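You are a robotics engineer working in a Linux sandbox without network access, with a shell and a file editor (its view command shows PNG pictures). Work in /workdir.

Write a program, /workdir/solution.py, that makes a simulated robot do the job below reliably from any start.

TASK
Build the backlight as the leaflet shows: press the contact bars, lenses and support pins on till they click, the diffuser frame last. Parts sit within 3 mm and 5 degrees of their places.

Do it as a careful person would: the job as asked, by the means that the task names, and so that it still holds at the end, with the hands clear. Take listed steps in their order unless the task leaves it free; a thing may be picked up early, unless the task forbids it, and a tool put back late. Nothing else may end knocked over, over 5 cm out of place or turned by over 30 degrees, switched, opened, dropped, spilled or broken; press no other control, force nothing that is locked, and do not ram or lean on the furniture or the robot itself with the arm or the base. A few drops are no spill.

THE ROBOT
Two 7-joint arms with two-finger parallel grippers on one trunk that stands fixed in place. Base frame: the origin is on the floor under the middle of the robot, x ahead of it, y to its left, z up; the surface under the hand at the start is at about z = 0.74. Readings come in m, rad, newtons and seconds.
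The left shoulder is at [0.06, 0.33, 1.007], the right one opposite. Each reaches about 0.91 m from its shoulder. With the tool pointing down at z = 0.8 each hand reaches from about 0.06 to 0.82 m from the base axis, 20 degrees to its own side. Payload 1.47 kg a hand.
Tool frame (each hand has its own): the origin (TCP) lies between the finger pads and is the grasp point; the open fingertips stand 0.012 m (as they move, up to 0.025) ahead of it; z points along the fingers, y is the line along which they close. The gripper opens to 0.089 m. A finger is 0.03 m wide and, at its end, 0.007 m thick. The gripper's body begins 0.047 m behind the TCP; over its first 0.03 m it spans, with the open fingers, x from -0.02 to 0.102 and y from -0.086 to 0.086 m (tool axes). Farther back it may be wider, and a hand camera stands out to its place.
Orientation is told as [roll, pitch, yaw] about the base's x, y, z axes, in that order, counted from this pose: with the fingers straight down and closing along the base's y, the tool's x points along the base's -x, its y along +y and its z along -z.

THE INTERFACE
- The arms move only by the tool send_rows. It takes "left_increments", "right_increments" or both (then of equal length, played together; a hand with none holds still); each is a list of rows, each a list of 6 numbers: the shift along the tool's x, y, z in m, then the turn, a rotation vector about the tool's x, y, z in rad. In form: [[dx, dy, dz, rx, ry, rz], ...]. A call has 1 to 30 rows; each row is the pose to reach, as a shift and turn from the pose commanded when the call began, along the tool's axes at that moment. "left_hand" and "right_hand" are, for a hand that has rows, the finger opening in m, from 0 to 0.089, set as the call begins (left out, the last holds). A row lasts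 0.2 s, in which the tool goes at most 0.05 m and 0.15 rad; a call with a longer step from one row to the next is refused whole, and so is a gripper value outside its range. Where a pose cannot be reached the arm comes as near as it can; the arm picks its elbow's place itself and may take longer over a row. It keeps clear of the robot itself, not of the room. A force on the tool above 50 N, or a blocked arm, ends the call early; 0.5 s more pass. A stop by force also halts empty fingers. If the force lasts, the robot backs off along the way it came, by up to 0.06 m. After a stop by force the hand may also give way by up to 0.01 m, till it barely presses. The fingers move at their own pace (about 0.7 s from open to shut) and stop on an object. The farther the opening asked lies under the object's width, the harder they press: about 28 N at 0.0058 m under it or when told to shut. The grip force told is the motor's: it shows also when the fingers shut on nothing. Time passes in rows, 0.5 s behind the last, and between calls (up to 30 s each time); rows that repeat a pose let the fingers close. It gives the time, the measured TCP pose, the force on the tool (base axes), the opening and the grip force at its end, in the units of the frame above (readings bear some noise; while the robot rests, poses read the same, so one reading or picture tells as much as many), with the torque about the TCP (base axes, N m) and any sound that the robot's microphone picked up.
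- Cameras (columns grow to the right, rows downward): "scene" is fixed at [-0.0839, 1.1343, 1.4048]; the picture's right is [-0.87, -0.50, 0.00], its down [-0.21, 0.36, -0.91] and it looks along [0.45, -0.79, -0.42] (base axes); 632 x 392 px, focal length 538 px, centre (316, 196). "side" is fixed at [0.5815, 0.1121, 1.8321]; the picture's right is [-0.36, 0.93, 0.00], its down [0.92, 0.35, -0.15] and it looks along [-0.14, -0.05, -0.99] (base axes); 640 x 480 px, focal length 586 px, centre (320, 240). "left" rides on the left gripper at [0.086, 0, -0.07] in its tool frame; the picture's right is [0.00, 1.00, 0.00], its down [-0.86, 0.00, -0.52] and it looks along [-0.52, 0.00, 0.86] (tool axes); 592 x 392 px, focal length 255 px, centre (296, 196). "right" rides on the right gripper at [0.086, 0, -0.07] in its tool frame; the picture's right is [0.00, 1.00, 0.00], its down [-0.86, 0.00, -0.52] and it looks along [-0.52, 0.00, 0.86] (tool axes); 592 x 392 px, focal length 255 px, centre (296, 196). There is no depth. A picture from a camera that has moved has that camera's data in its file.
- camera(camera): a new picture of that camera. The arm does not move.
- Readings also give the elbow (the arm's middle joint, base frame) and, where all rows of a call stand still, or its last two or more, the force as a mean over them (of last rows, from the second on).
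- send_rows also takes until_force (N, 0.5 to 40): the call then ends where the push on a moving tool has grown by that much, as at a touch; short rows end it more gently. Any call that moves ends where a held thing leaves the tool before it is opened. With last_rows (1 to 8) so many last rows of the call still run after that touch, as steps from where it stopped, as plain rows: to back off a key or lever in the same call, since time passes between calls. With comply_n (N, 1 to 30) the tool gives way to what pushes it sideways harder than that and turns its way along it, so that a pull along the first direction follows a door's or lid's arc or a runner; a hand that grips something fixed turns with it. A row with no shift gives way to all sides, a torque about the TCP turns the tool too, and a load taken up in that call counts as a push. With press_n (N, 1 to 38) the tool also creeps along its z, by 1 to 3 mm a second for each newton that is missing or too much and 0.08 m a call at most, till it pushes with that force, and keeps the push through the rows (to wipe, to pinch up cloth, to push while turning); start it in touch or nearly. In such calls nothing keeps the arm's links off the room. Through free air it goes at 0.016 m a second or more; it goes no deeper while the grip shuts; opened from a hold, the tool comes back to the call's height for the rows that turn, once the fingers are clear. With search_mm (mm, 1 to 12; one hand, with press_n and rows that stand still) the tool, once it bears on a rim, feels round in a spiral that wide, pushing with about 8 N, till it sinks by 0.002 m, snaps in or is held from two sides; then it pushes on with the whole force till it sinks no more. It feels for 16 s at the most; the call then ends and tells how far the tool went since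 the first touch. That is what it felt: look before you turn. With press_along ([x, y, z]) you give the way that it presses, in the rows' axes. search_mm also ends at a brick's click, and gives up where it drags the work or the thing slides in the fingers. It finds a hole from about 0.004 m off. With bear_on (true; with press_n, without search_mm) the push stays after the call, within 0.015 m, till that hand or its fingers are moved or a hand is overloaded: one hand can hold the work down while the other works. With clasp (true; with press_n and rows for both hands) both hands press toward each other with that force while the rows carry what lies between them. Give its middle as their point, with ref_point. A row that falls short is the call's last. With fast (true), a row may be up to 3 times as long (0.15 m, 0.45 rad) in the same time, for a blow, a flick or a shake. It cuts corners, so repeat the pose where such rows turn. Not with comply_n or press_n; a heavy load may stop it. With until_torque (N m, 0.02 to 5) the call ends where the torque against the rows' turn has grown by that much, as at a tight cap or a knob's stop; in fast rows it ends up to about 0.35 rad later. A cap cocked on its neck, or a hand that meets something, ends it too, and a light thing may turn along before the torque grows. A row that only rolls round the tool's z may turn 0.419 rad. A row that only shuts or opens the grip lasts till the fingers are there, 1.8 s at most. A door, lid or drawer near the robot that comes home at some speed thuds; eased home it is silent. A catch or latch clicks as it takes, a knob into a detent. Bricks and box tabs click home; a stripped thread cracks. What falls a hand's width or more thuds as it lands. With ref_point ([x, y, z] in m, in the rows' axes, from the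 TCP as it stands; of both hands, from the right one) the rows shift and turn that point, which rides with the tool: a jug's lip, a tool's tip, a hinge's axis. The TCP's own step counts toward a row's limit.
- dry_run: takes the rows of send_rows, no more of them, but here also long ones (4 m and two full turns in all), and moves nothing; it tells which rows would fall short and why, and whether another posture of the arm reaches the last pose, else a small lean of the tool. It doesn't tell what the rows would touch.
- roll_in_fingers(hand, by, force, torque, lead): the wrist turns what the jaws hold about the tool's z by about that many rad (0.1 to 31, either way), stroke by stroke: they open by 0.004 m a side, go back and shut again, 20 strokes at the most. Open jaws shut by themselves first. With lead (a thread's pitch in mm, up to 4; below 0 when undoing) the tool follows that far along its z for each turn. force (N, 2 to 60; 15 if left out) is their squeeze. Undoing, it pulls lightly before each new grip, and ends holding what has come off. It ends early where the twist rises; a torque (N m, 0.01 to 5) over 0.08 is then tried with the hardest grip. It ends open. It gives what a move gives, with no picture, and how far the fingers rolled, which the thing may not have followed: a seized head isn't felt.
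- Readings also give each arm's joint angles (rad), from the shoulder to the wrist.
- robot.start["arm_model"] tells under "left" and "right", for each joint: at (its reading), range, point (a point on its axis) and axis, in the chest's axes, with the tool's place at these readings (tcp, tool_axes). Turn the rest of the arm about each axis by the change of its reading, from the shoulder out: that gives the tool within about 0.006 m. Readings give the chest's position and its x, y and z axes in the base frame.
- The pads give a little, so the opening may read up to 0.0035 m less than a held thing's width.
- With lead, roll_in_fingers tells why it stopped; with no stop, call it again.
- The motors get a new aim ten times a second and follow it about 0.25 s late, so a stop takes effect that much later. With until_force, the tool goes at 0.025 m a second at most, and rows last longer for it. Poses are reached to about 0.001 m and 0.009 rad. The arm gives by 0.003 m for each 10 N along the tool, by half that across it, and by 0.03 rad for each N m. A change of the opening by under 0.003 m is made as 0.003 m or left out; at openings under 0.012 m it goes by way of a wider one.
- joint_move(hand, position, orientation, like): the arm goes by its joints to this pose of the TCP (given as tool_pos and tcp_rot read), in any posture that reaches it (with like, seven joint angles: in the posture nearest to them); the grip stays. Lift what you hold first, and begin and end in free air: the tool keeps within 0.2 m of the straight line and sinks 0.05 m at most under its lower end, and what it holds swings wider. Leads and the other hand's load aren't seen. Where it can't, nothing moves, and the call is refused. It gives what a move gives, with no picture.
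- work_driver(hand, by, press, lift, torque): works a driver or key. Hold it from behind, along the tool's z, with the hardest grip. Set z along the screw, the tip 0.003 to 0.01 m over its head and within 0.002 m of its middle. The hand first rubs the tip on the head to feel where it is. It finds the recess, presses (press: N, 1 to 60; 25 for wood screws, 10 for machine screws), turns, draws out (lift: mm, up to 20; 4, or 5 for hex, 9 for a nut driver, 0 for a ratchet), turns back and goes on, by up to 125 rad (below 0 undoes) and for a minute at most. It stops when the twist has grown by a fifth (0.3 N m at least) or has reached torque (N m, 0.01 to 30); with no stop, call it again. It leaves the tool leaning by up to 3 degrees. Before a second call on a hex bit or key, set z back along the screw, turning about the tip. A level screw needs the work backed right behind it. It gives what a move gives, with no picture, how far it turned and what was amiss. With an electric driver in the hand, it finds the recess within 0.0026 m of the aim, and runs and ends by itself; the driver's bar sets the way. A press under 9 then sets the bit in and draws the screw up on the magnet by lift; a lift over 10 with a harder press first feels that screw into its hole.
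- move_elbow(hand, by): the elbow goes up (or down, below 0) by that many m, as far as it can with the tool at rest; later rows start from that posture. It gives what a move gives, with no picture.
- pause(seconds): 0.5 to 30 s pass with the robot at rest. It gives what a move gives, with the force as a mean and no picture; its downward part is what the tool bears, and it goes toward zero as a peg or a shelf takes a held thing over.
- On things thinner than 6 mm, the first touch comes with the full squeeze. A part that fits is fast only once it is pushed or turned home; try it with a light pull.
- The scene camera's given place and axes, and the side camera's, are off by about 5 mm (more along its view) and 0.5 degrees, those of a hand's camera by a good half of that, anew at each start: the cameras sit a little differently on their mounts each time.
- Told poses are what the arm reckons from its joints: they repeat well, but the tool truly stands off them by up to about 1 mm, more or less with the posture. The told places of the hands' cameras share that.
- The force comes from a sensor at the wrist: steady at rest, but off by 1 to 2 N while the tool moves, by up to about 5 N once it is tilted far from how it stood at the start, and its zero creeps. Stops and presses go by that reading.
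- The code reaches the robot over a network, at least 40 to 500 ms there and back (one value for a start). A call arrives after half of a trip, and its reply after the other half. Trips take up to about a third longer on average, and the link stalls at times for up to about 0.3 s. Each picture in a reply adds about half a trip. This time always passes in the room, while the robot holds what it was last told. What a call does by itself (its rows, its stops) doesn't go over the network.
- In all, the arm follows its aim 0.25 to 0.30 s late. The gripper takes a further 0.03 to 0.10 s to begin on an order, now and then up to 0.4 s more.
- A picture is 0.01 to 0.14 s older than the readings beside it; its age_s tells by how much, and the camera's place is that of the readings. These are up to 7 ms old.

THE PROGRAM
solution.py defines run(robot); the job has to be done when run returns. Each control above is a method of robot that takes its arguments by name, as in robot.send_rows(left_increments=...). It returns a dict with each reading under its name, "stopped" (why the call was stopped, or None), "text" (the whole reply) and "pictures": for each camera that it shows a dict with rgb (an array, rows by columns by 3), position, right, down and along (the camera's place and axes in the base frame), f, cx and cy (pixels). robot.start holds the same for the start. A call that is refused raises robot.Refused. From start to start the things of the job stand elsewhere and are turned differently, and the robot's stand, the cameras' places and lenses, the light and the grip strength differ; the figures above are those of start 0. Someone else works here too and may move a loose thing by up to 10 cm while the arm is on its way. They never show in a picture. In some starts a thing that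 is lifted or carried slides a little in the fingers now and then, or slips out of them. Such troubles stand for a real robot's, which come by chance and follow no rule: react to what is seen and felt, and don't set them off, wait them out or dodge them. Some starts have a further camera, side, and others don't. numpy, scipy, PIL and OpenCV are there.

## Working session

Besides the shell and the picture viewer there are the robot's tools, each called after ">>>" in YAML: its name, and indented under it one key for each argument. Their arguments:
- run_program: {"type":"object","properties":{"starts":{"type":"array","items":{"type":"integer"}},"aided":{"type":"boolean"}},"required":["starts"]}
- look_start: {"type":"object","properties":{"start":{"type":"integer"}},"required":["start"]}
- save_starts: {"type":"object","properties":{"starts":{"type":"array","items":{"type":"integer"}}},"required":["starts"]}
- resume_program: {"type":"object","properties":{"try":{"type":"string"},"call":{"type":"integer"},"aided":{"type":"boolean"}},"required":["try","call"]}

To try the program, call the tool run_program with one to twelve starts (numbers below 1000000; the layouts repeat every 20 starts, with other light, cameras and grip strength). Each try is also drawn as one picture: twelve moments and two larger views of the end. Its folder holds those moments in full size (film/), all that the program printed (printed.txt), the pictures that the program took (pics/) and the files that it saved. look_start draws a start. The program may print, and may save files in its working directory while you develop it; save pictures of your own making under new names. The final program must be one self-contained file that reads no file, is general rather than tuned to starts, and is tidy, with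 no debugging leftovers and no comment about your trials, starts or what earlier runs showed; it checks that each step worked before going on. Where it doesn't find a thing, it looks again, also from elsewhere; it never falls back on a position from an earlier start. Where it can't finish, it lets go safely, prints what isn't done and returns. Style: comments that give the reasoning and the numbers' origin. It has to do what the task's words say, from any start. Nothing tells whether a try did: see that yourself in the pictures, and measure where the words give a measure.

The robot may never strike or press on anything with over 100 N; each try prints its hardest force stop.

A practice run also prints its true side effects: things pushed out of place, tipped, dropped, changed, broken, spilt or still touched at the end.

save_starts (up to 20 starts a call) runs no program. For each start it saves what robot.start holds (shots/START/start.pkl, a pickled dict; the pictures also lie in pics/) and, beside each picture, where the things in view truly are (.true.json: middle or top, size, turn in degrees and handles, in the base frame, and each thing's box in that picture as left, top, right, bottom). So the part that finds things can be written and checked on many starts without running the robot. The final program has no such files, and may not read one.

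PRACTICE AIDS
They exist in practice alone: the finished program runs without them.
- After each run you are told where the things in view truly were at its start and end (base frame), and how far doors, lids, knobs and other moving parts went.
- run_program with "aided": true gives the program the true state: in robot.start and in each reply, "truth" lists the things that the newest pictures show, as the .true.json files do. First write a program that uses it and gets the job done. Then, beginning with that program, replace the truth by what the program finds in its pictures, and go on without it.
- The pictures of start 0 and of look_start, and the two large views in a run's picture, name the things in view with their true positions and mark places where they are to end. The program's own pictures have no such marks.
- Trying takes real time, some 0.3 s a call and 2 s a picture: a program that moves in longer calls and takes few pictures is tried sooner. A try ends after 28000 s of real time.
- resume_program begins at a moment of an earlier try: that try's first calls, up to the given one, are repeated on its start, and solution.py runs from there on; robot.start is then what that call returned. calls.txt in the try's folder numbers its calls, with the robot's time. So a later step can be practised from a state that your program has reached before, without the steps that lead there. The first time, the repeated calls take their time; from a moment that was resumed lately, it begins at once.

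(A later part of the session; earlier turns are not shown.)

```bash
cd /workdir; cat parts/50_arm*; cat dev/t35.py dev/tail.py dev/drop.py dev/d5.py dev/d2.py
```

```text
# ---------------------------------------------------------------- the arms

FINGERS_DOWN = np.diag([-1.0, 1.0, -1.0])
WIDE_OPEN = 0.088
# The hand camera in the tool frame, as the robot's description gives it.
CAMERA = pose((0.086, 0, -0.07), turn([0, -0.543, 0]) @ turn([0, 0, np.pi / 2]))


class Setback(Exception):
    """A step didn't work; the job looks again and goes on from what it then finds."""


class Refusal(Setback):
    """The robot has refused a call; nothing has moved."""


def attitude(yaw, lean=0.0):
    """Tool axes: fingers down, turned by yaw, leaning about the line along which they close
    (a lean above 0 raises the camera's side)."""
    return turn(yaw * UP) @ turn([0, lean, 0]) @ FINGERS_DOWN


class Linkage:
    """The joints of one arm, from the model that the robot gives."""

    def __init__(self, model, chest):
        self.chest, self.told = chest, np.array(model["at"])
        self.points, self.axes = np.array(model["point"]), unit(model["axis"])
        self.tool = pose(model["tcp"], np.transpose(model["tool_axes"]))
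        self.low, self.high = np.transpose(model["range"])

    def place(self, angles):
        """The tool's pose and each joint's point and axis, in the base frame."""
        frame, points, axes = self.chest, [], []
        for point, axis, change in zip(self.points, self.axes, angles - self.told):
            points.append(carry(frame, point))
            axes.append(frame[:3, :3] @ axis)
            spin = turn(change * axis)
            frame = frame @ pose(point - spin @ point, spin)
        return frame @ self.tool, np.array(points), np.array(axes)

    def solve(self, angles, goal, free=np.ones(7)):
        """The angles at which the tool is at the goal, by the least motion of the free joints;
        None if it doesn't get there."""
        for _ in range(30):
            tool, points, axes = self.place(angles)
            miss = twist_between(tool, goal)
            if np.linalg.norm(miss) < 0.001:
                return angles
            slopes = np.hstack([np.cross(axes, tool[:3, 3] - points), axes]).T * free
            step = slopes.T @ np.linalg.solve(slopes @ slopes.T + 2e-5 * np.eye(6), miss)
            angles = angles + step * min(1, 0.4 / np.abs(step).max())
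        return None

    def allows(self, angles, obstacles=None):
        """Whether the joints are 0.1 rad off their stops, and the links (65 mm in radius) off
        the obstacles."""
        if angles is None or np.any(angles < self.low + 0.1) or np.any(angles > self.high - 0.1):
            return False
        return obstacles is None or obstacles.gaps(self.place(angles)[1][2:]).min() > 0.065

    def trace(self, angles, rows, obstacles):
        """The angles after the rows, which the robot follows by the least motion too. None if
        that isn't allowed, or if the joints whirl, as they do where two axes line up."""
        for row in rows:
            before, angles = angles, self.solve(angles, row)
            if not self.allows(angles, obstacles) or np.abs(angles - before).max() > 0.45:
                return None
        return angles


class Arm:
    """One arm with its gripper and camera. `readings` is shared and always the newest."""

    def __init__(self, robot, readings, name):
        self.robot, self.readings, self.name = robot, readings, name
        self.side = 1 if name == "left" else -1
        chest = pose(readings["chest position"], np.transpose(readings["chest axes"]))
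        self.linkage = Linkage(readings["arm_model"][name], chest)
        self.shoulder = carry(chest, self.linkage.points[0])
        self.rest = pose((0.33, self.side * 0.44, 0.98), attitude(self.side * np.pi / 2))
        self.aim = self.tool  # rows count from the commanded pose, which no reading tells
        picture = readings["pictures"][name]
        axes = turn(rotation_vector(np.column_stack([picture["right"], picture["down"], picture["along"]])))
        self.mount = inverse(self.tool) @ pose(picture["position"], axes)  # the camera in the tool frame
        self.held = None  # the thing in the fingers, in the tool frame
        self.width = 0  # the opening with which they first held it
        self.origin = None  # the tool's pose when they did
        self.clicks = 0  # catches heard to take during its calls, less those that popped out again

    @property
    def tool(self):
        axes = Rotation.from_euler("xyz", self.readings[self.name + "_tcp_rot"]).as_matrix()
        return pose(self.readings[self.name + "_tool_pos"], axes @ FINGERS_DOWN)

    @property
    def angles(self):
        return np.array(self.readings[self.name + "_joint angles"])

    @property
    def opening(self):
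        return self.readings[self.name + "_grip_width"]

    @property
    def force(self):
        return np.array(self.readings[self.name + "_force"])

    @property
    def load(self):
        """The held thing in the base frame."""
        return Thing(self.held.shape, self.tool @ self.held.frame)

    def call(self, control, **arguments):
        """Uses one of the robot's controls and notes what it replies."""
        try:
            reply = getattr(self.robot, control)(**arguments)
        except self.robot.Refused as refusal:
            raise Refusal(f"{control} was refused: {refusal}") from None
        self.readings.update(reply)
        heard = " ".join(re.findall(r"heard:.*", reply["text"]))
        self.clicks += heard.count("snap") + heard.count("click") - heard.count("pop")
        return reply

    def look(self):
        picture = self.call("camera", camera=self.name)["pictures"][self.name]
        return View(picture, self.tool, self.mount, self.opening)

    # What the arm can reach

    def wrist(self, frame):
        """The wrist, 0.247 m behind the TCP in the arm's model, as seen from the shoulder."""
        return frame[:3, 3] - 0.247 * frame[:3, 2] - self.shoulder

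    def stretch(self, frame):
        """Distance from the shoulder to the sixth joint, which is offset from the tool's axis by
        0.076 m. It is 0.649 m with the arm straight, and about 0.16 m with it folded."""
        wrist = self.wrist(frame)
        along = wrist @ frame[:3, 2]
        return np.hypot(along, np.linalg.norm(wrist - along * frame[:3, 2]) - 0.076)

    def wind(self, frame):
        """About how far the last joint is from its lower stop, 0 to 2 pi."""
        level = turn(swing(frame[:3, 2], -UP)) @ frame[:3, :3]
        return self.side * (heading(-level[:, 0]) - heading(self.wrist(frame))) % (2 * np.pi)

    def strain(self, frame):
        """Cost of a pose that is near the arm's limits; infinite beyond them."""
        stretch, wind = self.stretch(frame), self.wind(frame)
        # An arm that points more than about 65 degrees to the other side meets the trunk.
        across = -self.side * heading(self.wrist(frame))
        if not (0.18 < stretch < 0.641 and 0.3 < wind < 2 * np.pi - 0.3 and across < 1.1):
            return np.inf
        return (max(0, stretch - 0.615) * 120 + max(0, 0.24 - stretch) * 40 + max(0, abs(wind - np.pi) - 2.3) * 4
                + max(0, across - 0.9) * 15)

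    def postures(self, goal, obstacles=None):
        """Angles for a pose whose fingers point roughly down: first with the elbow straight up
        (the third joint at 0), then with it a little to either side."""
        for roll in (0, -0.5, 0.5, -1, 1):
            guess = [-self.side * heading(self.wrist(goal)) - roll, -0.2, roll, 1.9, 0, 1.3, self.wind(goal) - np.pi]
            angles = self.linkage.solve(np.array(guess), goal, free=np.arange(7) != 2)
            if self.linkage.allows(angles, obstacles):
                yield angles

    def pulled_in(self, frame, stretch=0.63):
        """The pose, drawn toward the shoulder if it is too far out."""
        inward = -unit(self.wrist(frame) * [1, 1, 0])
        for _ in range(3):
            frame = shifted(frame, max(0, self.stretch(frame) - stretch) * inward)
        return frame

    def raised(self, frame, height):
        """The pose, lifted to that height if it is lower. The arm's reach is less up there."""
        return self.pulled_in(shifted(frame, max(0, height - frame[2, 3]) * UP), max(0.635, self.stretch(frame)))

    def between(self, start, end, step=0.04):
        """Rows from one pose to another. The yaw goes the way round that keeps the last joint
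        off its stops, which may be the longer way."""
        def stance(frame):
            yaw = heading(self.wrist(frame)) + self.side * self.wind(frame)
            return np.r_[frame[:3, 3], yaw, rotation_vector(attitude(yaw).T @ frame[:3, :3])]

        a, b = stance(start), stance(end)
        if np.linalg.norm(twist_between(start, end)[3:]) < 0.3:
            b[3] = a[3] + (b[3] - a[3] + np.pi) % (2 * np.pi) - np.pi
        # A row may turn 0.15 rad.
        count = int(max(np.linalg.norm((b - a)[:3]) / step, np.linalg.norm((b - a)[3:]) / 0.13)) + 1
        return [pose(s[:3], attitude(s[3]) @ turn(s[4:])) for s in np.linspace(a, b, count + 1)[1:]]

    def route(self, start, end, obstacles, opening, held, places=()):
        """Rows that carry a part up, across by way of these places, and down. It stays as low as
        leaves 12 mm of room (the frame, which may sag, 20 mm), so that it can't fall far. The arm
        lags by a row and a half, so corners are repeated. None if there is no such way."""
        hand, room = hand_boxes(opening), 0.02 if held.shape is FRAME else 0.012
        for rise in (0, 0.005, 0.01, 0.015, 0.02, 0.03, 0.05, 0.08, 0.12):
            height = max(start[2, 3], end[2, 3]) + rise
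            corners = [start, self.raised(start, height)]
            for place in places:
                aside = (place - carry(end, held.middle)) * [1, 1, 0]
                corners.append(self.pulled_in(self.raised(shifted(end, aside), height), 0.635))
            corners += [self.raised(end, height), end]
            across = [frame for a, b in zip(corners[1:], corners[2:-1]) for frame in [a] + self.between(a, b, 0.02)]
            if all(obstacles.room(frame, hand, room) >= room
                   and obstacles.room(frame @ held.frame, held.shape.boxes, room) >= room for frame in across):
                return [row for a, b in zip(corners, corners[1:]) if np.abs(twist_between(a, b)).max() > 2 * MM
                        for row in self.between(a, b) + [b]] or [end]
        return None

    def flight(self, goal, posture, obstacles, ground):
        """A way for the empty hand to a pose and posture: rows up, a move by the joints (its
        end and the angles there), rows down. Such a move may sink by 5 cm, and the board's
        walls are 4 cm high, so it is made 11 cm or more over the ground. None if there is none."""
        for height in (0.11, 0.16, 0.22):
            first, last = (self.raised(frame, ground + height) for frame in (self.aim, goal))
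            up = self.between(self.aim, first) if distance(self.aim, first) > MM else []
            start = self.linkage.trace(self.angles, up, None) if up else self.angles
            end = self.linkage.trace(posture, self.between(goal, last), obstacles)
            if start is not None and end is not None and all(
                    obstacles.room(tool, hand_boxes(WIDE_OPEN), 0.02) >= 0.02 and obstacles.gaps(points[2:]).min() > 0.05
                    for tool, points, _ in map(self.linkage.place, np.linspace(start, end, 16)[1:])):
                return up, (last, end), self.between(last, goal, step=0.03) + [goal]
        return None

    def rows(self, poses):
        return [twist_between(np.eye(4), inverse(self.aim) @ frame).tolist() for frame in poses]

    def reaches(self, poses):
        """Whether the robot's dry run, which also knows its body and other arm, reaches the poses."""
        picked = np.unique(np.linspace(0, len(poses) - 1, 30).round().astype(int))
        reply = self.call("dry_run", **{self.name + "_increments": self.rows([poses[k] for k in picked])})
        return "fall short" not in reply["text"]

    # Moving

    def send(self, poses, opening=None, **options):
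        """One call of send_rows."""
        options[self.name + "_increments"] = self.rows(poses)
        if opening is not None:
            options[self.name + "_hand"] = float(np.clip(opening, 0, WIDE_OPEN))
        reply = self.call("send_rows", **options)
        miss = twist_between(poses[-1], self.tool)
        arrived = np.linalg.norm(miss[:3]) < 4 * MM and np.linalg.norm(miss[3:]) < 0.035
        self.aim = poses[-1] if arrived and not reply["stopped"] else self.tool
        return reply

    def follow(self, poses, opening=None):
        """Moves through free air."""
        # 20 rows turn less than half a turn, beyond which a rotation vector is ambiguous.
        for part in np.array_split(np.array(poses), -(-len(poses) // 20)):
            # The arm lags, so the last pose is given twice.
            reply = self.send([*part, part[-1]], opening)
            if reply["stopped"]:
                raise Setback(f"the {self.name} arm was {reply['stopped']}")
            if distance(self.tool, part[-1]) > 0.01 or angle_between(self.tool[:3, 0], part[-1][:3, 0]) > 0.1:
                raise Setback(f"the {self.name} arm fell short")

    def move(self, goal, opening=None, step=0.03):
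        self.follow(self.between(self.aim, goal, step), opening)

    def rise(self, height):
        self.move(self.pulled_in(shifted(self.aim, height * UP), 0.644), step=0.02)

    def grip(self, opening):
        """The fingers need 0.7 s for their whole way, and may begin 0.4 s late."""
        return self.send([self.aim] * 4, opening)

    def align(self, goal, point=(0, 0, 0), tolerance=0.45 * MM):
        """Brings a point of the tool frame to where it is at the goal pose. The arm ends up to
        1 mm and half a degree off its aim, but its readings tell by how much."""
        self.move(goal)
        for _ in range(4):
            miss = twist_between(self.tool @ pose(point), goal @ pose(point))
            if np.linalg.norm(miss[:2]) < tolerance and np.linalg.norm(miss[3:]) < 0.006:
                return
            miss[3:] *= np.abs(miss[3:]) > 0.004
            # The arm moves in steps of about 1 mm, so a full correction would overshoot.
            self.send([twisted(self.aim @ pose(point), 0.65 * miss) @ inverse(pose(point))])

    def lower(self, way, beyond, force=3.0, down=-UP):
        """Goes down till something is felt, and tells whether it was. The touch is expected
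        after `way`, and felt for that far `beyond`. The force reading may jump as the arm sets
        off, so an early stop counts only if it comes again at a slow pace."""
        expected = self.aim[:3, 3] + way * down
        while self.sink((expected - self.aim[:3, 3]) @ down, beyond, force, down):
            if (expected - self.aim[:3, 3]) @ down < 5 * MM or self.sink(0, 3 * MM, force, down):
                return True
        return False

    def sink(self, way, beyond, force, down):
        """From 4 mm before the end of `way` on it goes at 5 mm a second, since a stop takes
        0.25 s and the arm is stiff (3 N a mm)."""
        start, quick = self.aim, max(way - 4 * MM, 0)
        drops = np.linspace(0, quick, int(quick / (4 * MM)) + 2)[1:] if quick else []
        drops = np.r_[drops, np.linspace(quick, way + beyond, int(max(way + beyond - quick, 0) / MM) + 2)[1:]]
        for part in np.array_split(drops, -(-len(drops) // 30)):
            if self.send([shifted(start, drop * down) for drop in part], until_force=force)["stopped"]:
                # The commanded pose now lies on the rows' line, as far along as the tool got.
                self.aim = shifted(start, (self.tool - start)[:3, 3] @ down * down)
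                return True
        return False

    def press(self, force, search=None):
        """Presses straight down, feeling round for the seat if asked to, and leaves no push behind
        that would drag the board at the next move. The force reading is off by up to 4 N, so
        the hand would wander if it gave way to less than that while it lets up."""
        along = (-UP @ self.aim[:3, :3]).tolist()
        options = {"search_mm": search} if search else {"comply_n": 2}
        if not self.send([self.aim] * 10, press_n=force, press_along=along, **options)["stopped"]:
            self.aim = self.tool
            self.send([self.aim] * 6, press_n=1, press_along=along, comply_n=6)
        self.aim = self.tool

    def swing_to(self, goal, posture):
        """Goes through free air by the joints. Rows would let the elbow drift outward."""
        angles = Rotation.from_matrix(goal[:3, :3] @ FINGERS_DOWN).as_euler("xyz")
        try:
            reply = self.call("joint_move", hand=self.name, position=goal[:3, 3].tolist(),
                              orientation=angles.tolist(), like=posture.tolist())
        except Refusal:
            return False
        self.aim = goal if distance(goal, self.tool) < 4 * MM and not reply["stopped"] else self.tool
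        if reply["stopped"]:
            raise Setback(f"the {self.name} arm was stopped: {reply['stopped']}")
        return True
# planner coverage for small parts that fell into the pan
exec(open('/workdir/dev/lab.py').read())
def job_of(r,n):
    R=Replay(r); J=Job(R); M=mounts_of(r); S=J.scene; S.pan=Thing(PAN,M['pan']); S.seated=SEATS[:n]
    m=re.search(r'leaflet (\[.*?\])',open(rundir(r)+'/log.txt').read()); t=np.array(eval(m[1])); S.leaflet=Thing(LEAFLET,S.pan.frame@pose(t[:3]*MM,turn(np.radians(t[3:]))))
    for a in J.arms: a.aim=a.rest
    return J
def put(S,shape,x,y,tilt,h):
    p=Thing(shape,pose(axes=turn(np.radians(h)*UP)@turn([0,np.radians(tilt),0]))); w=S.at(x,y)
    p.frame=shifted(p.frame,np.r_[(w-p.middle)[:2],S.floor(w[None])[0]-p.bottom]); return p
if __name__=='__main__':
  J=job_of('021_start122',int(sys.argv[1])); S=J.scene; B=Boxes(S.fixed())
  for shape,tilt,h in eval(sys.argv[2]):
    print(shape.name,tilt,h); t0=time.time()
    xs=[-84,-80,-58,-55,-51,-33,-15,-10,0,10,15,33,51,55,58,80,84]
    print('     '+''.join(f'{x:4d}' for x in xs))
    for y in (0,12,24,45,62,80,102,108):
        row=''
        for x in xs:
            p=put(S,shape,x,-y,tilt,h)
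            pts=carry(p.frame,shape.corners)+0.3*MM*UP
            if B.gaps(pts).min()<-0.2*MM: row+='   .'; continue
            S.loose=[p]; plan=next(J.planner.transfers(p,SEATS[9 if shape is LENS else 10]),None)
            row+='   X' if plan is None else '   '+plan.purpose[:2][-1]
        print(f'{y:4d} '+row,flush=True)
    print(time.time()-t0)


# ================= dev tail
import pickle as _pk, time as _time, traceback as _tb, json as _json
_run = run
_T = {'truth': None, 'pic': 0, 'call': 0, 't': 0}
def _r(a, k=1): return np.round(np.asarray(a) * 1000, k).tolist()
def _desc(T): return f"{T.shape.name.split()[-1]} {_r(T.middle)} t{np.degrees(T.tilt):.0f} h{np.degrees(heading(T.axis if T.shape.round and 0.1<T.tilt<3 else T.frame[:3,0])):.1f}"
def _true(T):
    if not _T['truth']: return ''
    key = {STRIP: 'strip', BAR: 'bar', LENS: 'lens', PIN: 'pin', FRAME: 'frame', PAN: 'pan'}[T.shape]
    ts = [t for t in _T['truth'] if t['name'].endswith(('lens', 'pin') if T.shape.round else key)]
    if not ts: return ' TRUE none'
    c = carry(T.frame, {STRIP: 2, BAR: 5.5, LENS: 4.5, PIN: 8.75, FRAME: 11, PAN: 14}[T.shape] * MM * UP)
    t = min(ts, key=lambda t: np.linalg.norm(t['centre'] - c))
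    return f" TRUE {t['name'].split()[-1]} err{_r(c - t['centre'])} t{t['tilt']} y{t['yaw']}"
import builtins as _b
_L = []; _SAID = []
def _log(*a): _L.append(f"[{_T['call']} p{_T['pic']} {_T['t']:.0f}s] " + ' '.join(map(str, a)))
def print(*a):
    _log(*a)
    if a[0] != 'shows': _b.print(_L[-1][:110] if 'Traceback' not in _L[-1] else _L[-1][-500:])
class _Rec:
    def __init__(s, robot):
        s.r, s.start, s.Refused, s.log = robot, robot.start, robot.Refused, []
        s.keep('start', {}, robot.start)
    def keep(s, name, args, rep):
        d = {k: v for k, v in rep.items() if k != 'pictures' and (k != 'truth' or name in ('camera', 'start'))}
        d['text'] = '\n'.join(t for t in d['text'].split('\n') if not t.startswith(('left_', 'right_', 'chest', 'truth')))
        d['pictures'] = {c: dict(p, rgb=_T['pic']) for c, p in rep.get('pictures', {}).items() if name == 'camera'}
        s.log.append((name, args, d))
    def __getattr__(s, name):
        def call(**args):
            try: rep = getattr(s.r, name)(**args)
            except s.Refused as e:
                s.log.append((name, args, str(e))); _log('REFUSED', name, e); raise
            s.keep(name, args, rep); _T['call'] += 1; _T['t'] = rep.get('t', _T['t'])
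            if name == 'camera': _T['pic'] += 1; _T['truth'] = rep.get('truth')
            x = ' | '.join(t for t in rep['text'].split('\n') if t and not t.startswith(('t:', 'stops so far', 'left_', 'right_', 'chest', 'left joints', 'right joints', 'truth', 'head pan')))
            if name != 'camera' and x and 'every row is in reach' not in x:
                h = 'left' if 'left_increments' in args or args.get('hand') == 'left' else 'right'
                if 'until_force' in args and rep['stopped'] and '|' not in x: x = 'touch'
                _log('   ', name, {k: v for k, v in args.items() if k in ('press_n', 'search_mm')} or '', x[:130 if name == 'dry_run' else 230], _r(rep.get(h + '_tool_pos', 0)), rep.get(h + '_force'))
            return rep
        return call
def _wrap(cls, name, after=None, before=None):
    f = getattr(cls, name)
    def g(*a, **k):
        if before: before(*a, **k)
        t0 = _time.process_time(); r = f(*a, **k); _T[name] = _T.get(name, 0) + _time.process_time() - t0
        if after: after(r, *a, **k)
        return r
    setattr(cls, name, g)
def _tw(F, k=1): return np.round(np.r_[F[:3, 3] * 1000, np.degrees(Rotation.from_matrix(F[:3, :3]).as_rotvec())], k).tolist()
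def _yl(F): return f"{_r(F[:3,3],0)} yaw{np.degrees(heading(F[:3,1]))-90:.0f} lean{np.degrees(np.arcsin(F[2,0])):.0f}"
_wrap(Job, 'calibrate', lambda r, j, arm, *a: _log('calib', arm.name, _tw(inverse(CAMERA) @ arm.mount, 2), 'pan', _tw(j.scene.pan.frame), _true(j.scene.pan)))
_wrap(Job, 'get_ready', lambda r, j: _log('leaflet', _tw(inverse(j.scene.pan.frame) @ j.scene.leaflet.frame), j.scene.leaflet.shape is LEAFLET))
_wrap(Scene, 'confirm', lambda r, s, t, v: _log('confirm', _desc(t), '->', r and f'{_desc(r)} s{r.score:.2f}', _true(r or t)))
_wrap(Scene, 'refit', lambda r, s, p, v: _log('  refit', r, _desc(p), _true(p)))
_wrap(Scene, 'fit_held', lambda r, s, p, v: _log('  held', f's{r:.2f}', _tw(inverse(v.tool) @ p.frame), _true(p), 'pan', _tw(s.pan.frame)))
_wrap(Scene, 'take_in')
_wrap(Scene, 'shows_seated', lambda r, *a: _log('  shows', r))
_wrap(Job, 'look_over', lambda r, j, *a: _log('look_over', r, ' '.join(f"{t.shape.name.split()[-1]}{_r(t.middle[:2],0)}".replace('.0','').replace(' ','') for t in j.scene.loose if t not in _SAID and not _SAID.append(t))))
_wrap(Job, 'choose', lambda p, j, part, seat: _log('  plan', p and f"{p.arm.name} {p.purpose} {np.round(p.style[1:], 1).tolist()} open{p.opening*1000:.0f} grip {_yl(p.grip)} release {_yl(p.release)}"))
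_wrap(Job, 'pick', lambda r, j, p: _log('  picked', _tw(p.arm.held.frame), 'w', p.arm.opening))
_wrap(Arm, 'lower', None, lambda a, *x, **k: a.held and _log('  lower from', _tw(a.load.frame)[:3]))
_wrap(Job, 'check_seat', lambda r, j, seat: _log('SEATED', _desc(j.scene.placed(seat)), _true(j.scene.placed(seat))))
def run(robot):
    rec = _Rec(robot)
    try: _run(rec)
    except Exception: print(_tb.format_exc())
    finally:
        _log('cpu', {k: round(v) for k, v in _T.items() if isinstance(v, float)}, round(_time.process_time()))
        if type(robot).__name__ != 'Replay': open('rec.pkl', 'wb').write(__import__('zlib').compress(_pk.dumps(rec.log))); open('log.txt', 'w').write('\n'.join(_L) + '\n')

# dev: fault injection. The fingers are opened on a carry, so that recovery can be practised.
# _DROPS[shape]: list of entries, each None (random place in the last 0.2 m of the way) or (x, y) in the pan's frame
_DROPS = {}
_rng = np.random.default_rng(int(_time.time() * 1000) % 100000)
_bring = Job.bring
def _drop_bring(job, arm, goal, places=()):
    key = arm.held.shape
    if _DROPS.get(key) and job.scene.in_pan(carry(goal, arm.held.middle)):
        where = _DROPS[key].pop(0)
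        if where is None:
            rows = [arm.aim] + arm.route(arm.aim, goal, job.planner.obstacles(), arm.width, arm.held, places)
            run = np.r_[0, np.cumsum([np.linalg.norm((a - b)[:2, 3]) for a, b in zip(rows, rows[1:])])]
            want = run[-1] - _rng.uniform(0, min(run[-1], 0.3))
            k = int(np.searchsorted(run, want))
            at = pose(rows[k][:3, 3] + (rows[k - 1] - rows[k])[:3, 3] * (run[k] - want) / (run[k] - run[k - 1]), rows[k][:3, :3])
            arm.follow(rows[1:k] + [at])
        else:
            at = shifted(goal, job.scene.at(*where, 42) - carry(goal, arm.held.frame[:3, 3]))
            _bring(job, arm, arm.pulled_in(at, 0.64))
        _log('DROP', _desc(arm.load), 'rel', _r(carry(inverse(job.scene.pan.frame), arm.load.middle), 0))
        arm.send([arm.aim] * 4, arm.width + 0.012); arm.send([arm.aim] * 4, 0)
        raise Setback('dropped on purpose')
    return _bring(job, arm, goal, places)
Job.bring = _drop_bring
_wrap(Job, 'drag', lambda r, j, p: _log('  dragged to', _desc(p)), lambda j, p: _log('  drag', _desc(p), 'rel', _r(carry(inverse(j.scene.pan.frame), p.middle), 0)))
def _practise(robot, todo):
    """todo: pairs of a seat and its drops"""
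    job = Job(robot); job.get_ready(); fails = 0
    for seat, drops in todo:
        _DROPS[seat.shape] = list(drops)
        try:
            for _ in range(7 + 3 * len(drops)):
                try: job.work_on(seat)
                except Setback as s: _log('Setback', s)
                if seat in job.done: break
            else: raise GiveUp('rounds')
        except GiveUp as s:
            print('GiveUp', s); fails += 1
            if not seat.shape.round or fails > 1: break
    job.finish()
def _run(robot):
    _practise(robot, [(s, [None]) for s in SEATS[:4]])
def _run(robot):
    L = [(-57, 48), (57, 0), (14, -62), (-57, -62), (5, -105), (-14, 5)]
    P = [(-58, 24), (57, -48), (12, -60)]
    L = [L[k] for k in _rng.permutation(6)]; P = [P[k] for k in _rng.permutation(3)]
    _practise(robot, [(s, []) for s in SEATS[:4]] + [(s, [w]) for s, w in zip(SEATS[4:12], L + P)])
```

```bash
cd /workdir; cat parts/40_scene*
```

```text
# ---------------------------------------------------------------- the scene

# The table is at about 0.74 m and the board is 10 mm thick; the fit of the pan corrects this.
BOARD_HEIGHT = 0.75
# Where a part may be, in the pan's frame (mm): the board and a hand's width round it.
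SEARCH_XS, SEARCH_YS = (-235, 250), (-500, 520)
# Least support for a fit to count. True things get 0.6 to 0.95, chance fits stay under 0.45.
FOUND = 0.5
# From up to this far a pin is 11 px wide, enough to be noticed.
SIGHT = 0.33

# First guesses come from patterns laid over a top view: a rectangle that stands out from the
# band round it. A pattern has weights for brightness, yellowness and greenness, the rectangle's
# half width and half length, and from how far to how far out the band runs (mm). A second
# pattern is for a part that has fallen: it looks for the LEDs of a strip in the white pan, and
# for the plain grey body of a bar on its side.
PATTERNS = {PAN: [((0, 0, -1), (66, 116), (10, 24))],
            STRIP: [((1, 0, 0), (8, 94), (2, 8)), ((0, 1, 0), (2.5, 51), (2, 7))],
            BAR: [((1, 2, 0), (2.5, 22), (1, 5)), ((-1, 0, -5), (6, 45), (4, 10))],
            FRAME: [((1, 0, 0), (58, 108), (8, 16))]}


def top_view(view, xs, ys, z):
    """The picture laid on the plane at height z (rows along x), and where it shows that plane."""
    points = grid(xs, ys, [z])
    shape = len(xs), len(ys)
    steep = unit(view.eye - points)[:, 2] > 0.45
    steep[steep] = view.sees(points[steep])
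    return lookup(view.rgb, view.project(points).reshape(*shape, 2)), steep.reshape(shape)


def greenness(rgb):
    """About 0.3 on the board, in its shadows too, and about 0 on everything else."""
    return (rgb[..., 1] - rgb[..., 0]) / (rgb[..., 1] + rgb[..., 0] + 10)


def yellowness(rgb):
    """0.5 and more on copper and on an LED, about 0 on what is white or grey."""
    return np.log((rgb[..., 0] + 10) / (rgb[..., 2] + 10))


def peaks(score, count, apart):
    """The highest local maxima of a map, as (row, column)."""
    tops = np.argwhere((score >= cv2.dilate(score, np.ones((apart, apart)))) & (score > 0))
    return tops[np.argsort(-score[tuple(tops.T)])[:count]]


def guesses(view, shape, z, pattern):
    """Poses for a pan, strip, bar or frame that lies level with its underside at z, the
    likeliest first."""
    pitch = 4 * MM if shape in (PAN, FRAME) else 2 * MM
    xs, ys = (np.arange(-0.45, 0.45, pitch) + view.eye[k] for k in (0, 1))
    rgb, valid = top_view(view, xs, ys, z + (1 if shape is BAR else 0.7) * shape.corners[:, 2].max())
    if not valid.any():
        return []
    weights, half, (gap, band) = pattern
    hues = [np.log(rgb.mean(2) + 10), np.maximum(yellowness(rgb), 0), np.clip(greenness(rgb), 0, 0.15)]
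    layer = np.dstack(hues) @ weights
    layer = np.where(valid, layer, np.median(layer[valid])).astype(np.float32)
    reach = int((np.hypot(*half) + band) * MM / pitch) + 1
    steps = np.arange(-reach, reach + 1) * pitch / MM
    yaws = np.radians(np.arange(-90, 90, 3 if shape is STRIP else 6))
    scores = []
    for yaw in yaws:
        out = np.abs(grid(steps, steps) @ turn(yaw * UP)[:2, :2]).reshape(len(steps), -1, 2) - half
        inside = (out <= 0).all(2)
        sides, ends = ((out[..., k] > gap) & (out[..., k] <= band) & (out[..., 1 - k] <= 0) for k in (0, 1))
        # It has to stand out both ways, which a long edge or wall doesn't.
        scores.append(np.minimum(*(cv2.filter2D(layer, -1, inside / inside.sum() - part / part.sum())
                                   for part in (sides, ends))))
    scores = np.array(scores)
    return [pose((xs[i], ys[j], z), turn(yaws[scores[:, i, j].argmax()] * UP))
            for i, j in peaks(scores.max(0) * valid, 60, 15)]


def coloured_like(part, view, cover=()):
    """Whether a part has the colours of one: shadows and corners can have its edges, but not
    these. None for a plain white strip or grey bar whose LEDs or copper would be out of sight."""
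    def colour(points):
        points = points[view.sees(points, cover)]
        return np.median(view.colours(points), 0) + 5 if len(points) >= 2 else np.full(3, np.nan)

    def patch(xs, ys, z):
        return colour(carry(part.frame, grid(xs, ys, [z]) * MM))

    along = np.linspace(-1, 1, 9)
    if part.shape.round:
        # Lenses and pins are about twice as light as the board or the table round them.
        top = view.colours(part.middle + (np.vstack([1.5 * spokes(8), 4 * spokes(12)]) + 3 * UP) * MM).mean(1)
        return bool(np.median(top) > 1.25 * np.percentile(view.colours(part.middle + 15 * MM * spokes(24)).mean(1), 80))
    if part.shape is STRIP and not part.tumbled:
        leds = patch([0], [-LED_PITCH, 0, LED_PITCH], 3.5)
        return bool(yellowness(leds) > yellowness(patch([-6, 6], 24 * along, 2)) + 0.15)
    if part.shape is FRAME:
        return bool(patch(50 * along, 100 * along, DIFFUSER_TOP).mean() > 2 * patch([-70, 70], 110 * along, 22).mean())
    stripe, body = patch([0], 18 * along, 11), patch([-5.5, 5.5], 40 * along, 11)
    if part.shape is BAR and unit(view.eye - part.middle) @ part.axis > 0.25 and not np.isnan(stripe[0]):
        # A highlight bleaches the copper.
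        return bool(stripe[0] > 1.3 * body[0] and (yellowness(stripe) > yellowness(body) + 0.2 or stripe[0] > 240))
    body = colour(part.spine(0.028) + part.shape.corners[:, 2].max() / 2 * part.upper)
    return None if greenness(body) < 0.08 and yellowness(body) < 0.35 else False


def evenness(lens, views, cover):
    """From 1 to -1, whether a lens's underside looks flat where it should show; 0 if it doesn't
    show. A flat face varies by 1 to 2 % about a smooth slope, a dome by 5 % and more."""
    disc = np.vstack([radius * MM * spokes(24) for radius in (1.5, 3, 4.5, 5.5, 6.5, 7.5)])
    points, verdicts = carry(lens.frame, disc), []
    for view in views:
        shows = view.sees(points, cover)
        if unit(view.eye - lens.middle) @ lens.axis < -0.4 and shows.mean() > 0.5:
            grey = view.colours(points[shows]).mean(1) + 5
            slope = np.column_stack([disc[shows, :2], np.ones(len(grey))])
            rough = np.std(grey - slope @ np.linalg.lstsq(slope, grey, rcond=None)[0]) / np.median(grey)
            verdicts.append(np.clip(np.log2(0.035 / (rough + 1e-4)), -1, 1))
    return float(np.mean(verdicts)) if verdicts else 0


def tint(part, views, cover):
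    """From 1 to -1, whether a small part in the pan has a lens's pale blue: that is 0.04 greener
    than the pan's grey and white, which differ by 0.015 among themselves."""
    verdicts = []
    for view in views:
        top, around = (points[view.sees(points, cover)] for points in (
            part.middle + (np.vstack([1.5 * spokes(8), 4.5 * spokes(12)]) + 2 * UP) * MM,
            part.middle + (15 * spokes(24) + 6 * UP) * MM))
        if len(top) > 5 and len(around) > 5:
            contrast = np.median(greenness(view.colours(top))) - np.median(greenness(view.colours(around)))
            verdicts.append(np.clip(contrast / 0.017 - 1, -1, 1))
    return float(np.mean(verdicts)) if verdicts else 0


def lyings(thorough):
    """The ways that a small part can lie: shape, tilt (degrees), heading of its axis and how
    much less likely that is. Other tilts than these first ones need something to lean on."""
    ways = [(LENS, 0, 0, 0), (LENS, 180, 0, 0), (PIN, 0, 0, 0)]
    ways += [(PIN, 90, k, 0) for k in range(0, 360, 15 if thorough else 45)]
    if thorough:
        ways += [(LENS, tilt, k, 0.06) for tilt in (28, 56, 90, 122, 150) for k in range(0, 360, 20)]
        ways += [(PIN, tilt, k, 0.08) for tilt in (50, 126) for k in range(0, 360, 30)]
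    else:
        ways += [(LENS, 70, k, 0.06) for k in range(0, 360, 60)]
    return ways


def resting_freedom(part):
    """How a fit may move a part that lies on the bench."""
    if not part.shape.round:
        return freedom(4, 4, 0.7, yaw=4) if part.upper[2] > 0.9999 else freedom(4, 4, 2, 3, 3, 4)
    if abs(part.frame[2, 2]) > 0.999:
        return freedom(3, 3, 0.7)
    axes = turn(heading(part.frame[:3, 2]) * UP)
    if part.shape is PIN and abs(part.frame[2, 2]) < 0.01:
        return freedom(3, 3, 0.7, yaw=10)
    return freedom(3, 3, 2, pitch=12, yaw=10, axes=axes)


class Scene:
    """What is known of the bench: the pan with what is seated in it, and the loose things."""

    def __init__(self):
        self.pan = None
        self.leaflet = None
        self.seated = []  # things in the pan's frame
        self.loose = []  # things in the base frame
        self.spots = np.zeros((0, 3))  # places where a part could lie, in the base frame
        self.worth = np.zeros(0)  # for each, how much it is worth a look: 0 once it has been seen
        self.hunches = []  # sightings too weak to count, for when nothing better is left
        self.blanks = []  # places where a part was sighted but a close look showed none
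        self.astray = False  # whether a part has fallen or is missing: it may lie anywhere, and anyhow

    def at(self, x, y, z=0):
        """Base frame place of a point given in the pan's frame, in mm."""
        return carry(self.pan.frame, np.array([x, y, z]) * MM)

    def placed(self, part):
        """A seated part in the base frame."""
        return Thing(part.shape, self.pan.frame @ part.frame)

    def fixed(self):
        solids = [self.pan.solid, (self.pan.frame, BENCH.boxes)]
        solids += [self.placed(part).solid for part in self.seated]
        return solids + ([self.leaflet.solid] if self.leaflet else [])

    def solids(self, but=None):
        return self.fixed() + [thing.solid for thing in self.loose if thing is not but]

    def floor(self, points):
        """Height of the highest wide, level surface under each point."""
        boxes = [BENCH.boxes[0], BENCH.boxes[1], PAN.boxes[4]]
        boxes += [np.sort(carry(part.frame, STRIP.boxes[0]), 0) for part in self.seated if part.shape is STRIP]
        boxes, local = np.array(boxes), carry(inverse(self.pan.frame), points)[:, None, :2]
        under = ((local >= boxes[:, 0, :2]) & (local <= boxes[:, 1, :2])).all(2)
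        return self.pan.frame[2, 3] + np.where(under, boxes[:, 1, 2], TABLE_TOP * MM).max(1)

    def in_pan(self, point):
        return (np.abs(carry(inverse(self.pan.frame), point)[:2]) < PAN.corners.max(0)[:2]).all()

    def may_lie_at(self, point):
        """Whether a loose part is looked for there. The pan is full of things that look like
        one, so it is searched only when a part has gone missing."""
        x, y, _ = carry(inverse(self.pan.frame), point) / MM
        within = SEARCH_XS[0] < x < SEARCH_XS[1] and SEARCH_YS[0] < y < SEARCH_YS[1]
        return within and (self.astray or not self.in_pan(point))

    def is_loose(self, part):
        """False for a fit that has caught a seated part, or a boss or rail."""
        return Boxes(self.fixed()).gaps(part.middle[None] + 2 * MM * UP)[0] > 0 and not any(
            self.same_place(part, other) and abs(part.middle[2] - other.middle[2]) < 5 * MM
            for other in map(self.placed, self.seated))

    # The pan and the leaflet

    def find_pan(self, view):
        """Looks for the pan all over the picture."""
        height = self.pan.frame[2, 3] if self.pan else BOARD_HEIGHT
        cover = lambda pan: [(pan.frame @ part.frame, part.shape.boxes) for part in self.seated]
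        pans = [Thing(PAN, frame) for frame in guesses(view, PAN, height, PATTERNS[PAN][0])[:4]]
        for pan in pans:
            settle(pan, [view], 0.016, freedom(5, 5, 8, yaw=4), cover(pan))
        scores = [settle(pan, [view], 0.004, freedom(5, 5, 8, yaw=4), cover(pan)) for pan in pans]
        if not pans or max(scores) < FOUND:
            return False
        self.pan = pans[int(np.argmax(scores))]
        return True

    def track_pan(self, view, cover=()):
        """Fits the pan, with the strips that are seated in it, afresh: the board is loose, and
        each arm's reckoning is off by up to 1 mm in a way that depends on its posture."""
        strips = [part for part in self.seated if part.shape is STRIP]
        edges = [np.column_stack([carry(part.frame, STRIP.edges[:, :3]), STRIP.edges[:, 3:6] @ part.frame[:3, :3].T,
                                  STRIP.edges[:, 6:]]) for part in strips]
        whole = Thing(Shape("pan", PAN.boxes, [PAN.edges, *edges]), self.pan.frame)
        cover = [*cover, *(self.placed(part).solid for part in self.seated)]
        # A search could slide it along edges that leave one direction open, so none is made first.
        for span in (0, 0.015):
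            whole.frame = self.pan.frame
            if settle(whole, [view], span, freedom(2, 2, 1.5, yaw=0.7), cover) > FOUND:
                self.pan.frame = whole.frame
                return True
        return False

    def shows_seated(self, seat, view):
        """Whether the picture shows a strip within 2.5 mm and 2 degrees of its seat."""
        self.track_pan(view)
        cover = self.fixed()
        place, part = self.placed(seat), self.placed(seat)
        fit([(part, freedom(1.5, 1.5, 1, 1, 0, 1, place.frame[:3, :3]))], [view], cover)
        turned = angle_between(part.frame[:3, 1], place.frame[:3, 1])
        return (support(part, [view], cover) > FOUND - 0.1 and distance(part.frame, place.frame) < 2.5 * MM
                and turned < np.radians(2))

    def find_leaflet(self, views):
        """The leaflet stands somewhere behind the board and leans away from the robot."""
        shifts = grid(np.arange(-60, 61, 2), np.arange(-160, 161, 5), [0]) * MM @ self.pan.frame[:3, :3].T
        cover, tries = self.fixed()[:2], []
        for yaw in np.radians(np.arange(-14, 15, 1.5)):
            axes = self.pan.frame[:3, :3] @ turn(yaw * UP) @ turn([0, -LEAFLET_SLOPE, 0])
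            page = Thing(LEAFLET, pose(self.at(175, 0, LEAFLET_LIP), axes))
            scores = slide(page, views, shifts, cover)
            tries.append((scores.max(), Thing(LEAFLET, shifted(page.frame, shifts[scores.argmax()]))))
        page = max(tries, key=lambda entry: entry[0])[1]
        fit([(page, freedom(4, 6, 1, yaw=2))], views, cover, reaches=(6, 4, 3, 2))
        if support(page, views, cover) < 0.25:
            # Not seen: keep clear of all the places where it could stand.
            axes = self.pan.frame[:3, :3] @ turn([0, -LEAFLET_SLOPE, 0])
            page = Thing(Shape("leaflet", [box((0, 330), (-330, 330), (-200, 0))]), pose(self.at(150, 0, TABLE_TOP), axes))
        self.leaflet = page

    # Loose parts

    def begin_search(self):
        """Counts the whole bench as unseen; the board is the likelier place for a part."""
        local = grid(np.arange(*SEARCH_XS, 15), np.arange(*SEARCH_YS, 15), [0])
        spots = carry(self.pan.frame, local * MM)
        spots[:, 2] = self.floor(spots) + 7 * MM
        free = Boxes(self.fixed()).gaps(spots) > 4 * MM
        off_board = np.maximum(0, np.maximum([BOARD_XS[0], BOARD_YS[0]] - local[:, :2],
< truncated lines 281-331 >
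...ng.shape is shape or (shape.round and thing.shape.round)]
        return sorted(things, key=lambda thing: -thing.score)

    def sighted(self, part, coloured):
        """Notes a fit from a search picture as a part or as a hunch."""
        part.score -= 0.15 * (coloured is False)
        rivals = [other for other in self.loose if self.same_place(part, other)]
        if (any(other.seen or other.score > part.score for other in rivals) or not self.is_loose(part)
                or any(np.linalg.norm((place - part.middle)[:2]) < 0.008 for place in self.blanks)):
            return
        if part.score > FOUND and coloured and not self.in_pan(part.middle):
            self.remember(part)
        elif part.score > FOUND - 0.2:
            # What shows in several pictures is more likely to be there.
            alike = [part] + [other for other in self.hunches if self.same_place(part, other)]
            self.hunches = [other for other in self.hunches if other not in alike]
            best, *others = sorted(alike, key=lambda thing: -thing.score)
            best.score += 0.1 * sum(other.score for other in others)
            self.hunches.append(best)

    def remember(self, part):
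        """Adds a part, in place of any that was thought to lie there."""
        self.hunches = [other for other in self.hunches if not self.same_place(part, other)]
        for other in self.loose:
            if self.same_place(part, other):
                part.trouble = other.trouble
        self.loose = [other for other in self.loose if not self.same_place(part, other)] + [part]

    def forget(self, part):
        self.loose = [other for other in self.loose if other is not part]
        self.hunches = [other for other in self.hunches if other is not part]

    @staticmethod
    def same_place(a, b):
        if a.shape.round and b.shape.round:
            return np.linalg.norm((a.middle - b.middle)[:2]) < 0.011
        near = 1.5 * a.shape.corners[:, 0].max()
        return a.shape is b.shape and np.linalg.norm((a.spine(near)[:, None] - b.spine(near))[..., :2], axis=2).min() < near

    @staticmethod
    def laid(part, ground, view):
        """A long part, moved along the line of sight and tilted till it rests on the ground (a
        function for its height): of the planes that touch the ground's high points under the
        part, it takes the one that is lowest under its middle."""
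        part = part.turned(swing(part.upper, UP))
        across = np.cross(part.frame[:3, 1], UP)
        width, length, height = np.abs((carry(part.frame, part.shape.corners) - part.middle)
                                       @ np.column_stack([across, part.frame[:3, 1], UP])).max(0)
        height += LED_HEIGHT * MM * (part.shape is STRIP and part.tumbled)
        # Its place is unsure, so what lies under its outer 3 mm doesn't count.
        foot = rectangle(width / MM - 3, length / MM - 3, 0, ANY, pitch=2)[:, :2] @ [across, part.frame[:3, 1]]
        for _ in range(2):
            points = np.column_stack([foot[:, :2], ground(part.middle + foot)])
            planes = ConvexHull(np.vstack([points, np.zeros(3)])).equations
            planes = np.vstack([planes[planes[:, 2] > 0.75], np.r_[UP, -points[:, 2].max()]])
            plane = planes[np.argmin(-planes[:, 3] / planes[:, 2])]
            line = view.eye - part.middle
            part.frame = shifted(part.frame, ((height - plane[3]) / plane[2] - part.middle[2]) * line / line[2])
        return part.turned(swing(UP, plane[:3]))

    def round_about(self, shape):
        """What a long part can lie on or behind."""
        return self.fixed() + [thing.solid for thing in self.loose if thing.shape is FRAME and shape is not FRAME]

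    def likeness(self, part, views):
        """A long part's support. Any two parallel lines fit the sides of one that doesn't show its
        top, so its ends (with a strip's holes) then count as much."""
        cover = [self.pan.solid]
        score = support(part, views, cover)
        if part.tumbled:
            middle = block(10.5, 42, -2.5, 13.5) if part.shape is BAR else block(11.5, 76, -2.5, 4.5)
            score = (score + support(part, views, cover + [(part.frame, middle[None])])) / 2
        return score

    def jiggled(self, part, views):
        """The best fit from starts scattered round a long part's pose: where it rests in a way
        that the bench's boxes don't explain, its parallel edges are easily mixed up."""
        width, length, _ = part.shape.corners.max(0) / MM
        way = freedom(2, 2, 3, *np.degrees([6 / length, 4 / width, 2 / length]), part.frame[:3, :3])
        best = part
        for amounts in np.random.default_rng(0).normal(size=(40, 6)):
            other = Thing(part.shape, twisted(best.frame, amounts @ way))
            settle(other, views, 4 * MM, way, [self.pan.solid])
            other.score = self.likeness(other, views)
            best = max(best, other, key=lambda thing: thing.score)
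        # A level pose on the floor is the surer one, if it fits nearly as well.
        return best if best.score > part.score + 0.06 * (part.upper[2] > 0.9999) else part

    def identify_long(self, guess, views, span):
        """The strip, bar or frame within `span` of a guess, as it would rest there, and whether
        it has the colours of one."""
        cover, tries, starts = [self.pan.solid], [], [guess]
        if self.astray or guess.fresh or guess.tumbled:
            rolls = {BAR: (90, 180, 270), STRIP: (180,)}.get(guess.shape, ())
            starts += [guess.turned(roll * guess.frame[:3, 1]) for roll in np.radians(rolls)]
        if guess.shape is STRIP and self.astray:
            # White on white, it fits nearly as well one LED further on.
            starts += [Thing(STRIP, start.frame @ pose((0, side * LED_PITCH * MM, 0)))
                       for start in starts for side in SIDES if not start.tumbled]
        for start in starts:
            for ground in (Boxes(self.round_about(guess.shape)).tops, self.floor):
                part = start
                for reach in (span, 3 * MM):
                    part = self.laid(part, ground, views[0])
                    settle(part, views, reach, resting_freedom(part), cover)
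                part.score = self.likeness(part, views)
                verdicts = [coloured_like(part, view, cover) for view in views]
                tries.append((part, True if True in verdicts else False if False in verdicts else None))
                # Beside a wall it may have been put on top of it by mistake; else one try will do.
                if part.upper[2] > 0.9999:
                    break
        return max(tries, key=lambda entry: entry[0].score + {True: 0.15, None: 0, False: -0.15}[entry[1]])

    def find_long(self, view, shape):
        """Notes the strips, bars or frames that the picture shows."""
        height = self.pan.frame[2, 3] + (RAIL_TOP * MM if shape is STRIP else 0)
        for pattern in PATTERNS[shape][:1 + self.astray]:
            parts = [Thing(shape, frame) for frame in guesses(view, shape, height, pattern)]
            # The table's front edge, just before the board, would bring many false guesses.
            parts = (part for part in parts if self.may_lie_at(part.middle) and self.may_lie_at(part.middle - [0.025, 0, 0])
                     and view.sees(part.spine(), self.round_about(shape)).mean() > 0.4)
            for guess in itertools.islice(parts, 6 if shape is BAR else 3):
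                part, coloured = self.identify_long(guess, [view], 0.009)
                # A piece of it fits in more ways than one.
                part.score *= self.share_in_view(part, view, [self.pan.solid])
                self.sighted(part, coloured)

    def confirm(self, thing, views):
        """What close views show at the place where a thing was sighted; None if nothing."""
        part, coloured = (self.identify(thing.middle, views), True) if thing.shape.round else (
            self.identify_long(thing, views, 0.012))
        if not part.shape.round and (self.astray or part.upper[2] < 0.9999) and part.score > FOUND - 0.25:
            part = self.jiggled(part, views)
        if part.score < FOUND or coloured is False or not self.is_loose(part):
            self.blanks.append(thing.middle)
            return None
        part.seen, part.trouble = True, thing.trouble
        self.remember(part)
        return part

    def sift(self, views):
        """Weighs the hunches of small parts afresh that show in these close views: two of them
        together aren't easily fooled."""
        for hunch in self.leads(LENS)[:12] if len(views) > 1 else ():
            if all(np.linalg.norm(hunch.middle - view.eye) < 0.22
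                   and view.sees(hunch.middle[None] + 4 * MM * UP, self.fixed())[0] for view in views):
                self.forget(hunch)
                part = self.identify(hunch.middle, views)
                if part.score > FOUND and self.is_loose(part) and not self.is_known(part.middle):
                    self.remember(part)
                elif part.score > FOUND - 0.1:
                    self.sighted(part, None)

    def is_known(self, place):
        """Whether a small part is known to lie there, or a close look has shown that none does."""
        known = [part.middle for part in self.loose if part.shape.round] + self.blanks
        return any(np.linalg.norm((other - place)[:2]) < 0.008 for other in known)

    def refit(self, part, view):
        """Fits a part once more, from right over it. False if it isn't there any more."""
        cover = self.solids(but=part)
        if part.shape.round and not view.sees(part.middle[None] + 5 * MM * UP, cover)[0]:
            return True
        again = Thing(part.shape, part.frame)
        way, span = (freedom(2, 2, 0.3), 3 * MM) if part.shape.round else (freedom(2, 2, 0.7, yaw=1), 5 * MM)
        if settle(again, [view], span, way, cover) < FOUND - 0.1 or distance(again.frame, part.frame) > 1.3 * span:
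            return False
        part.frame = again.frame
        return True

    def fit_held(self, part, view):
        """Fits a part that is in the fingers, and gives its support. It can only have turned and
        shifted in the plane of the pads, or slid along the fingers; the frame then sags too. A slide
        with a shift toward the camera looks much like none at all, so both count against a fit."""
        axes, shaded = view.tool[:3, :3], part.shape.round
        way = (freedom(2, 0.4, 0.5, axes=axes) if part.shape.round else
               freedom(2, 0.5, 1, 2, 1, 0.5, axes) if part.shape is FRAME else freedom(2, 0.4, 0.5, 0.5, 2, 0.5, axes))
        grasp = carry(view.tool, 0.02 * UP)
        sag = np.cross(UP, unit(part.middle - grasp)) * (part.shape is FRAME)
        tries = []
        for slid in (0, 3, 6, -3, -6):
            again = Thing(part.shape, shifted(pivot(grasp, 0.01 * max(slid, 0) * sag) @ part.frame, -slid * MM * UP))
            fit([(again, way)], [view], shaded=shaded, reaches=(6, 4, 3, 2, 2))
            shift = (again.middle - part.middle) @ axes[:, 0] / MM
            # A strip's LEDs give its scale, and with that its distance.
            doubt = 0.03 * shift ** 2 + (slid != 0) * (0.01 if part.shape is STRIP else 0.1)
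            tries.append((support(again, [view], shaded=shaded) - doubt, again.frame))
        score, part.frame = max(tries, key=lambda entry: entry[0])
        return score

    def find_small(self, view):
        """Notes the lenses and pins that the picture shows: blobs of their size, lighter or less
        green than what is round them, whose outline fits."""
        pitch, height = 1.5 * MM, self.pan.frame[2, 3] + 4 * MM
        xs, ys = (np.arange(-0.3, 0.3, pitch) + view.eye[k] for k in (0, 1))
        rgb, valid = top_view(view, xs, ys, height)
        layer = cv2.GaussianBlur(np.log(rgb[..., 2] + 10) - 2 * greenness(rgb), (0, 0), 4.5 * MM / pitch)
        xx, yy, xy = (cv2.Sobel(layer, -1, a, b, ksize=3) / 4 for a, b in ((2, 0), (0, 2), (1, 1)))
        # The lesser curvature is high on a blob but not on a line or an edge.
        blob = (-(xx + yy) / 2 - np.hypot((xx - yy) / 2, xy)) * (4.5 * MM / pitch) ** 2
        cover = self.fixed() + [thing.solid for thing in self.loose if not thing.shape.round]
        solids = Boxes(cover)
        for i, j in peaks(((blob - 0.012) * valid).astype(np.float32), 60, 7):
            place = np.array([xs[i], ys[j], height])
            for _ in range(2):
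                drop = (self.floor(place[None])[0] + 6 * MM - view.eye[2]) / (place - view.eye)[2]
                place = view.eye + drop * (place - view.eye)
            if (self.may_lie_at(place) and solids.gaps(place[None])[0] > 2 * MM and view.sees(place[None], cover)[0]
                    and not self.is_known(place)):
                part = self.identify(place, [view], thorough=False)
                self.sighted(part, coloured_like(part, view))

    def identify(self, place, views, thorough=True):
        """The small part near `place` and the way it lies: each posture is slid over the
        pictures, the best few are fitted, and the one with the most support wins."""
        cover = self.fixed() + [thing.solid for thing in self.loose if not thing.shape.round]
        steps = np.arange(-8, 8.1, 1) * MM if thorough else np.arange(-6, 6.1, 1.5) * MM
        shifts = grid(steps, steps, [0])
        ground = self.floor(place[None])[0]
        shifts[:, 2] = self.floor(place + shifts) - ground
        solids, tries = Boxes(cover), []
        for shape, tilt, bearing, doubt in lyings(thorough):
            part = Thing(shape, pose(axes=turn(np.radians(bearing) * UP) @ turn([0, np.radians(tilt), 0])))
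            part.frame = shifted(part.frame, np.r_[(place - part.middle)[:2], ground - part.bottom])
            scores = slide(part, views, shifts, cover)
            part.frame = shifted(part.frame, shifts[scores.argmax()])
            round_it = np.r_[part.middle[:2], part.bottom + 4 * MM] + 12 * MM * spokes(16)
            if tilt % 90 == 0 or solids.gaps(round_it).min() < 0:
                tries.append((scores.max() - doubt, doubt, part))
        flat, tilted = tries[:3], sorted(tries[3:], key=lambda entry: -entry[0])
        lying, leaning = [e for e in tilted if not e[1]], [e for e in tilted if e[1]]
        finals = []
        for _, doubt, part in flat + (lying[:3] + leaning[:8] if thorough else lying[:1] + leaning[:1]):
            fit([(part, resting_freedom(part))], views, cover, reaches=(2, 2, 2))
            even = 0.3 * evenness(part, views, cover) if part.shape is LENS else 0
            score = support(part, views, cover) - doubt + min(even, 0)
            if self.in_pan(place):
                score += 0.12 * tint(part, views, cover) * (1 if part.shape is LENS else -0.5)
            part.score = score + max(even, 0) * (score > FOUND - 0.1) / 2
            finals.append(part)
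        return max(finals, key=lambda part: part.score)
```

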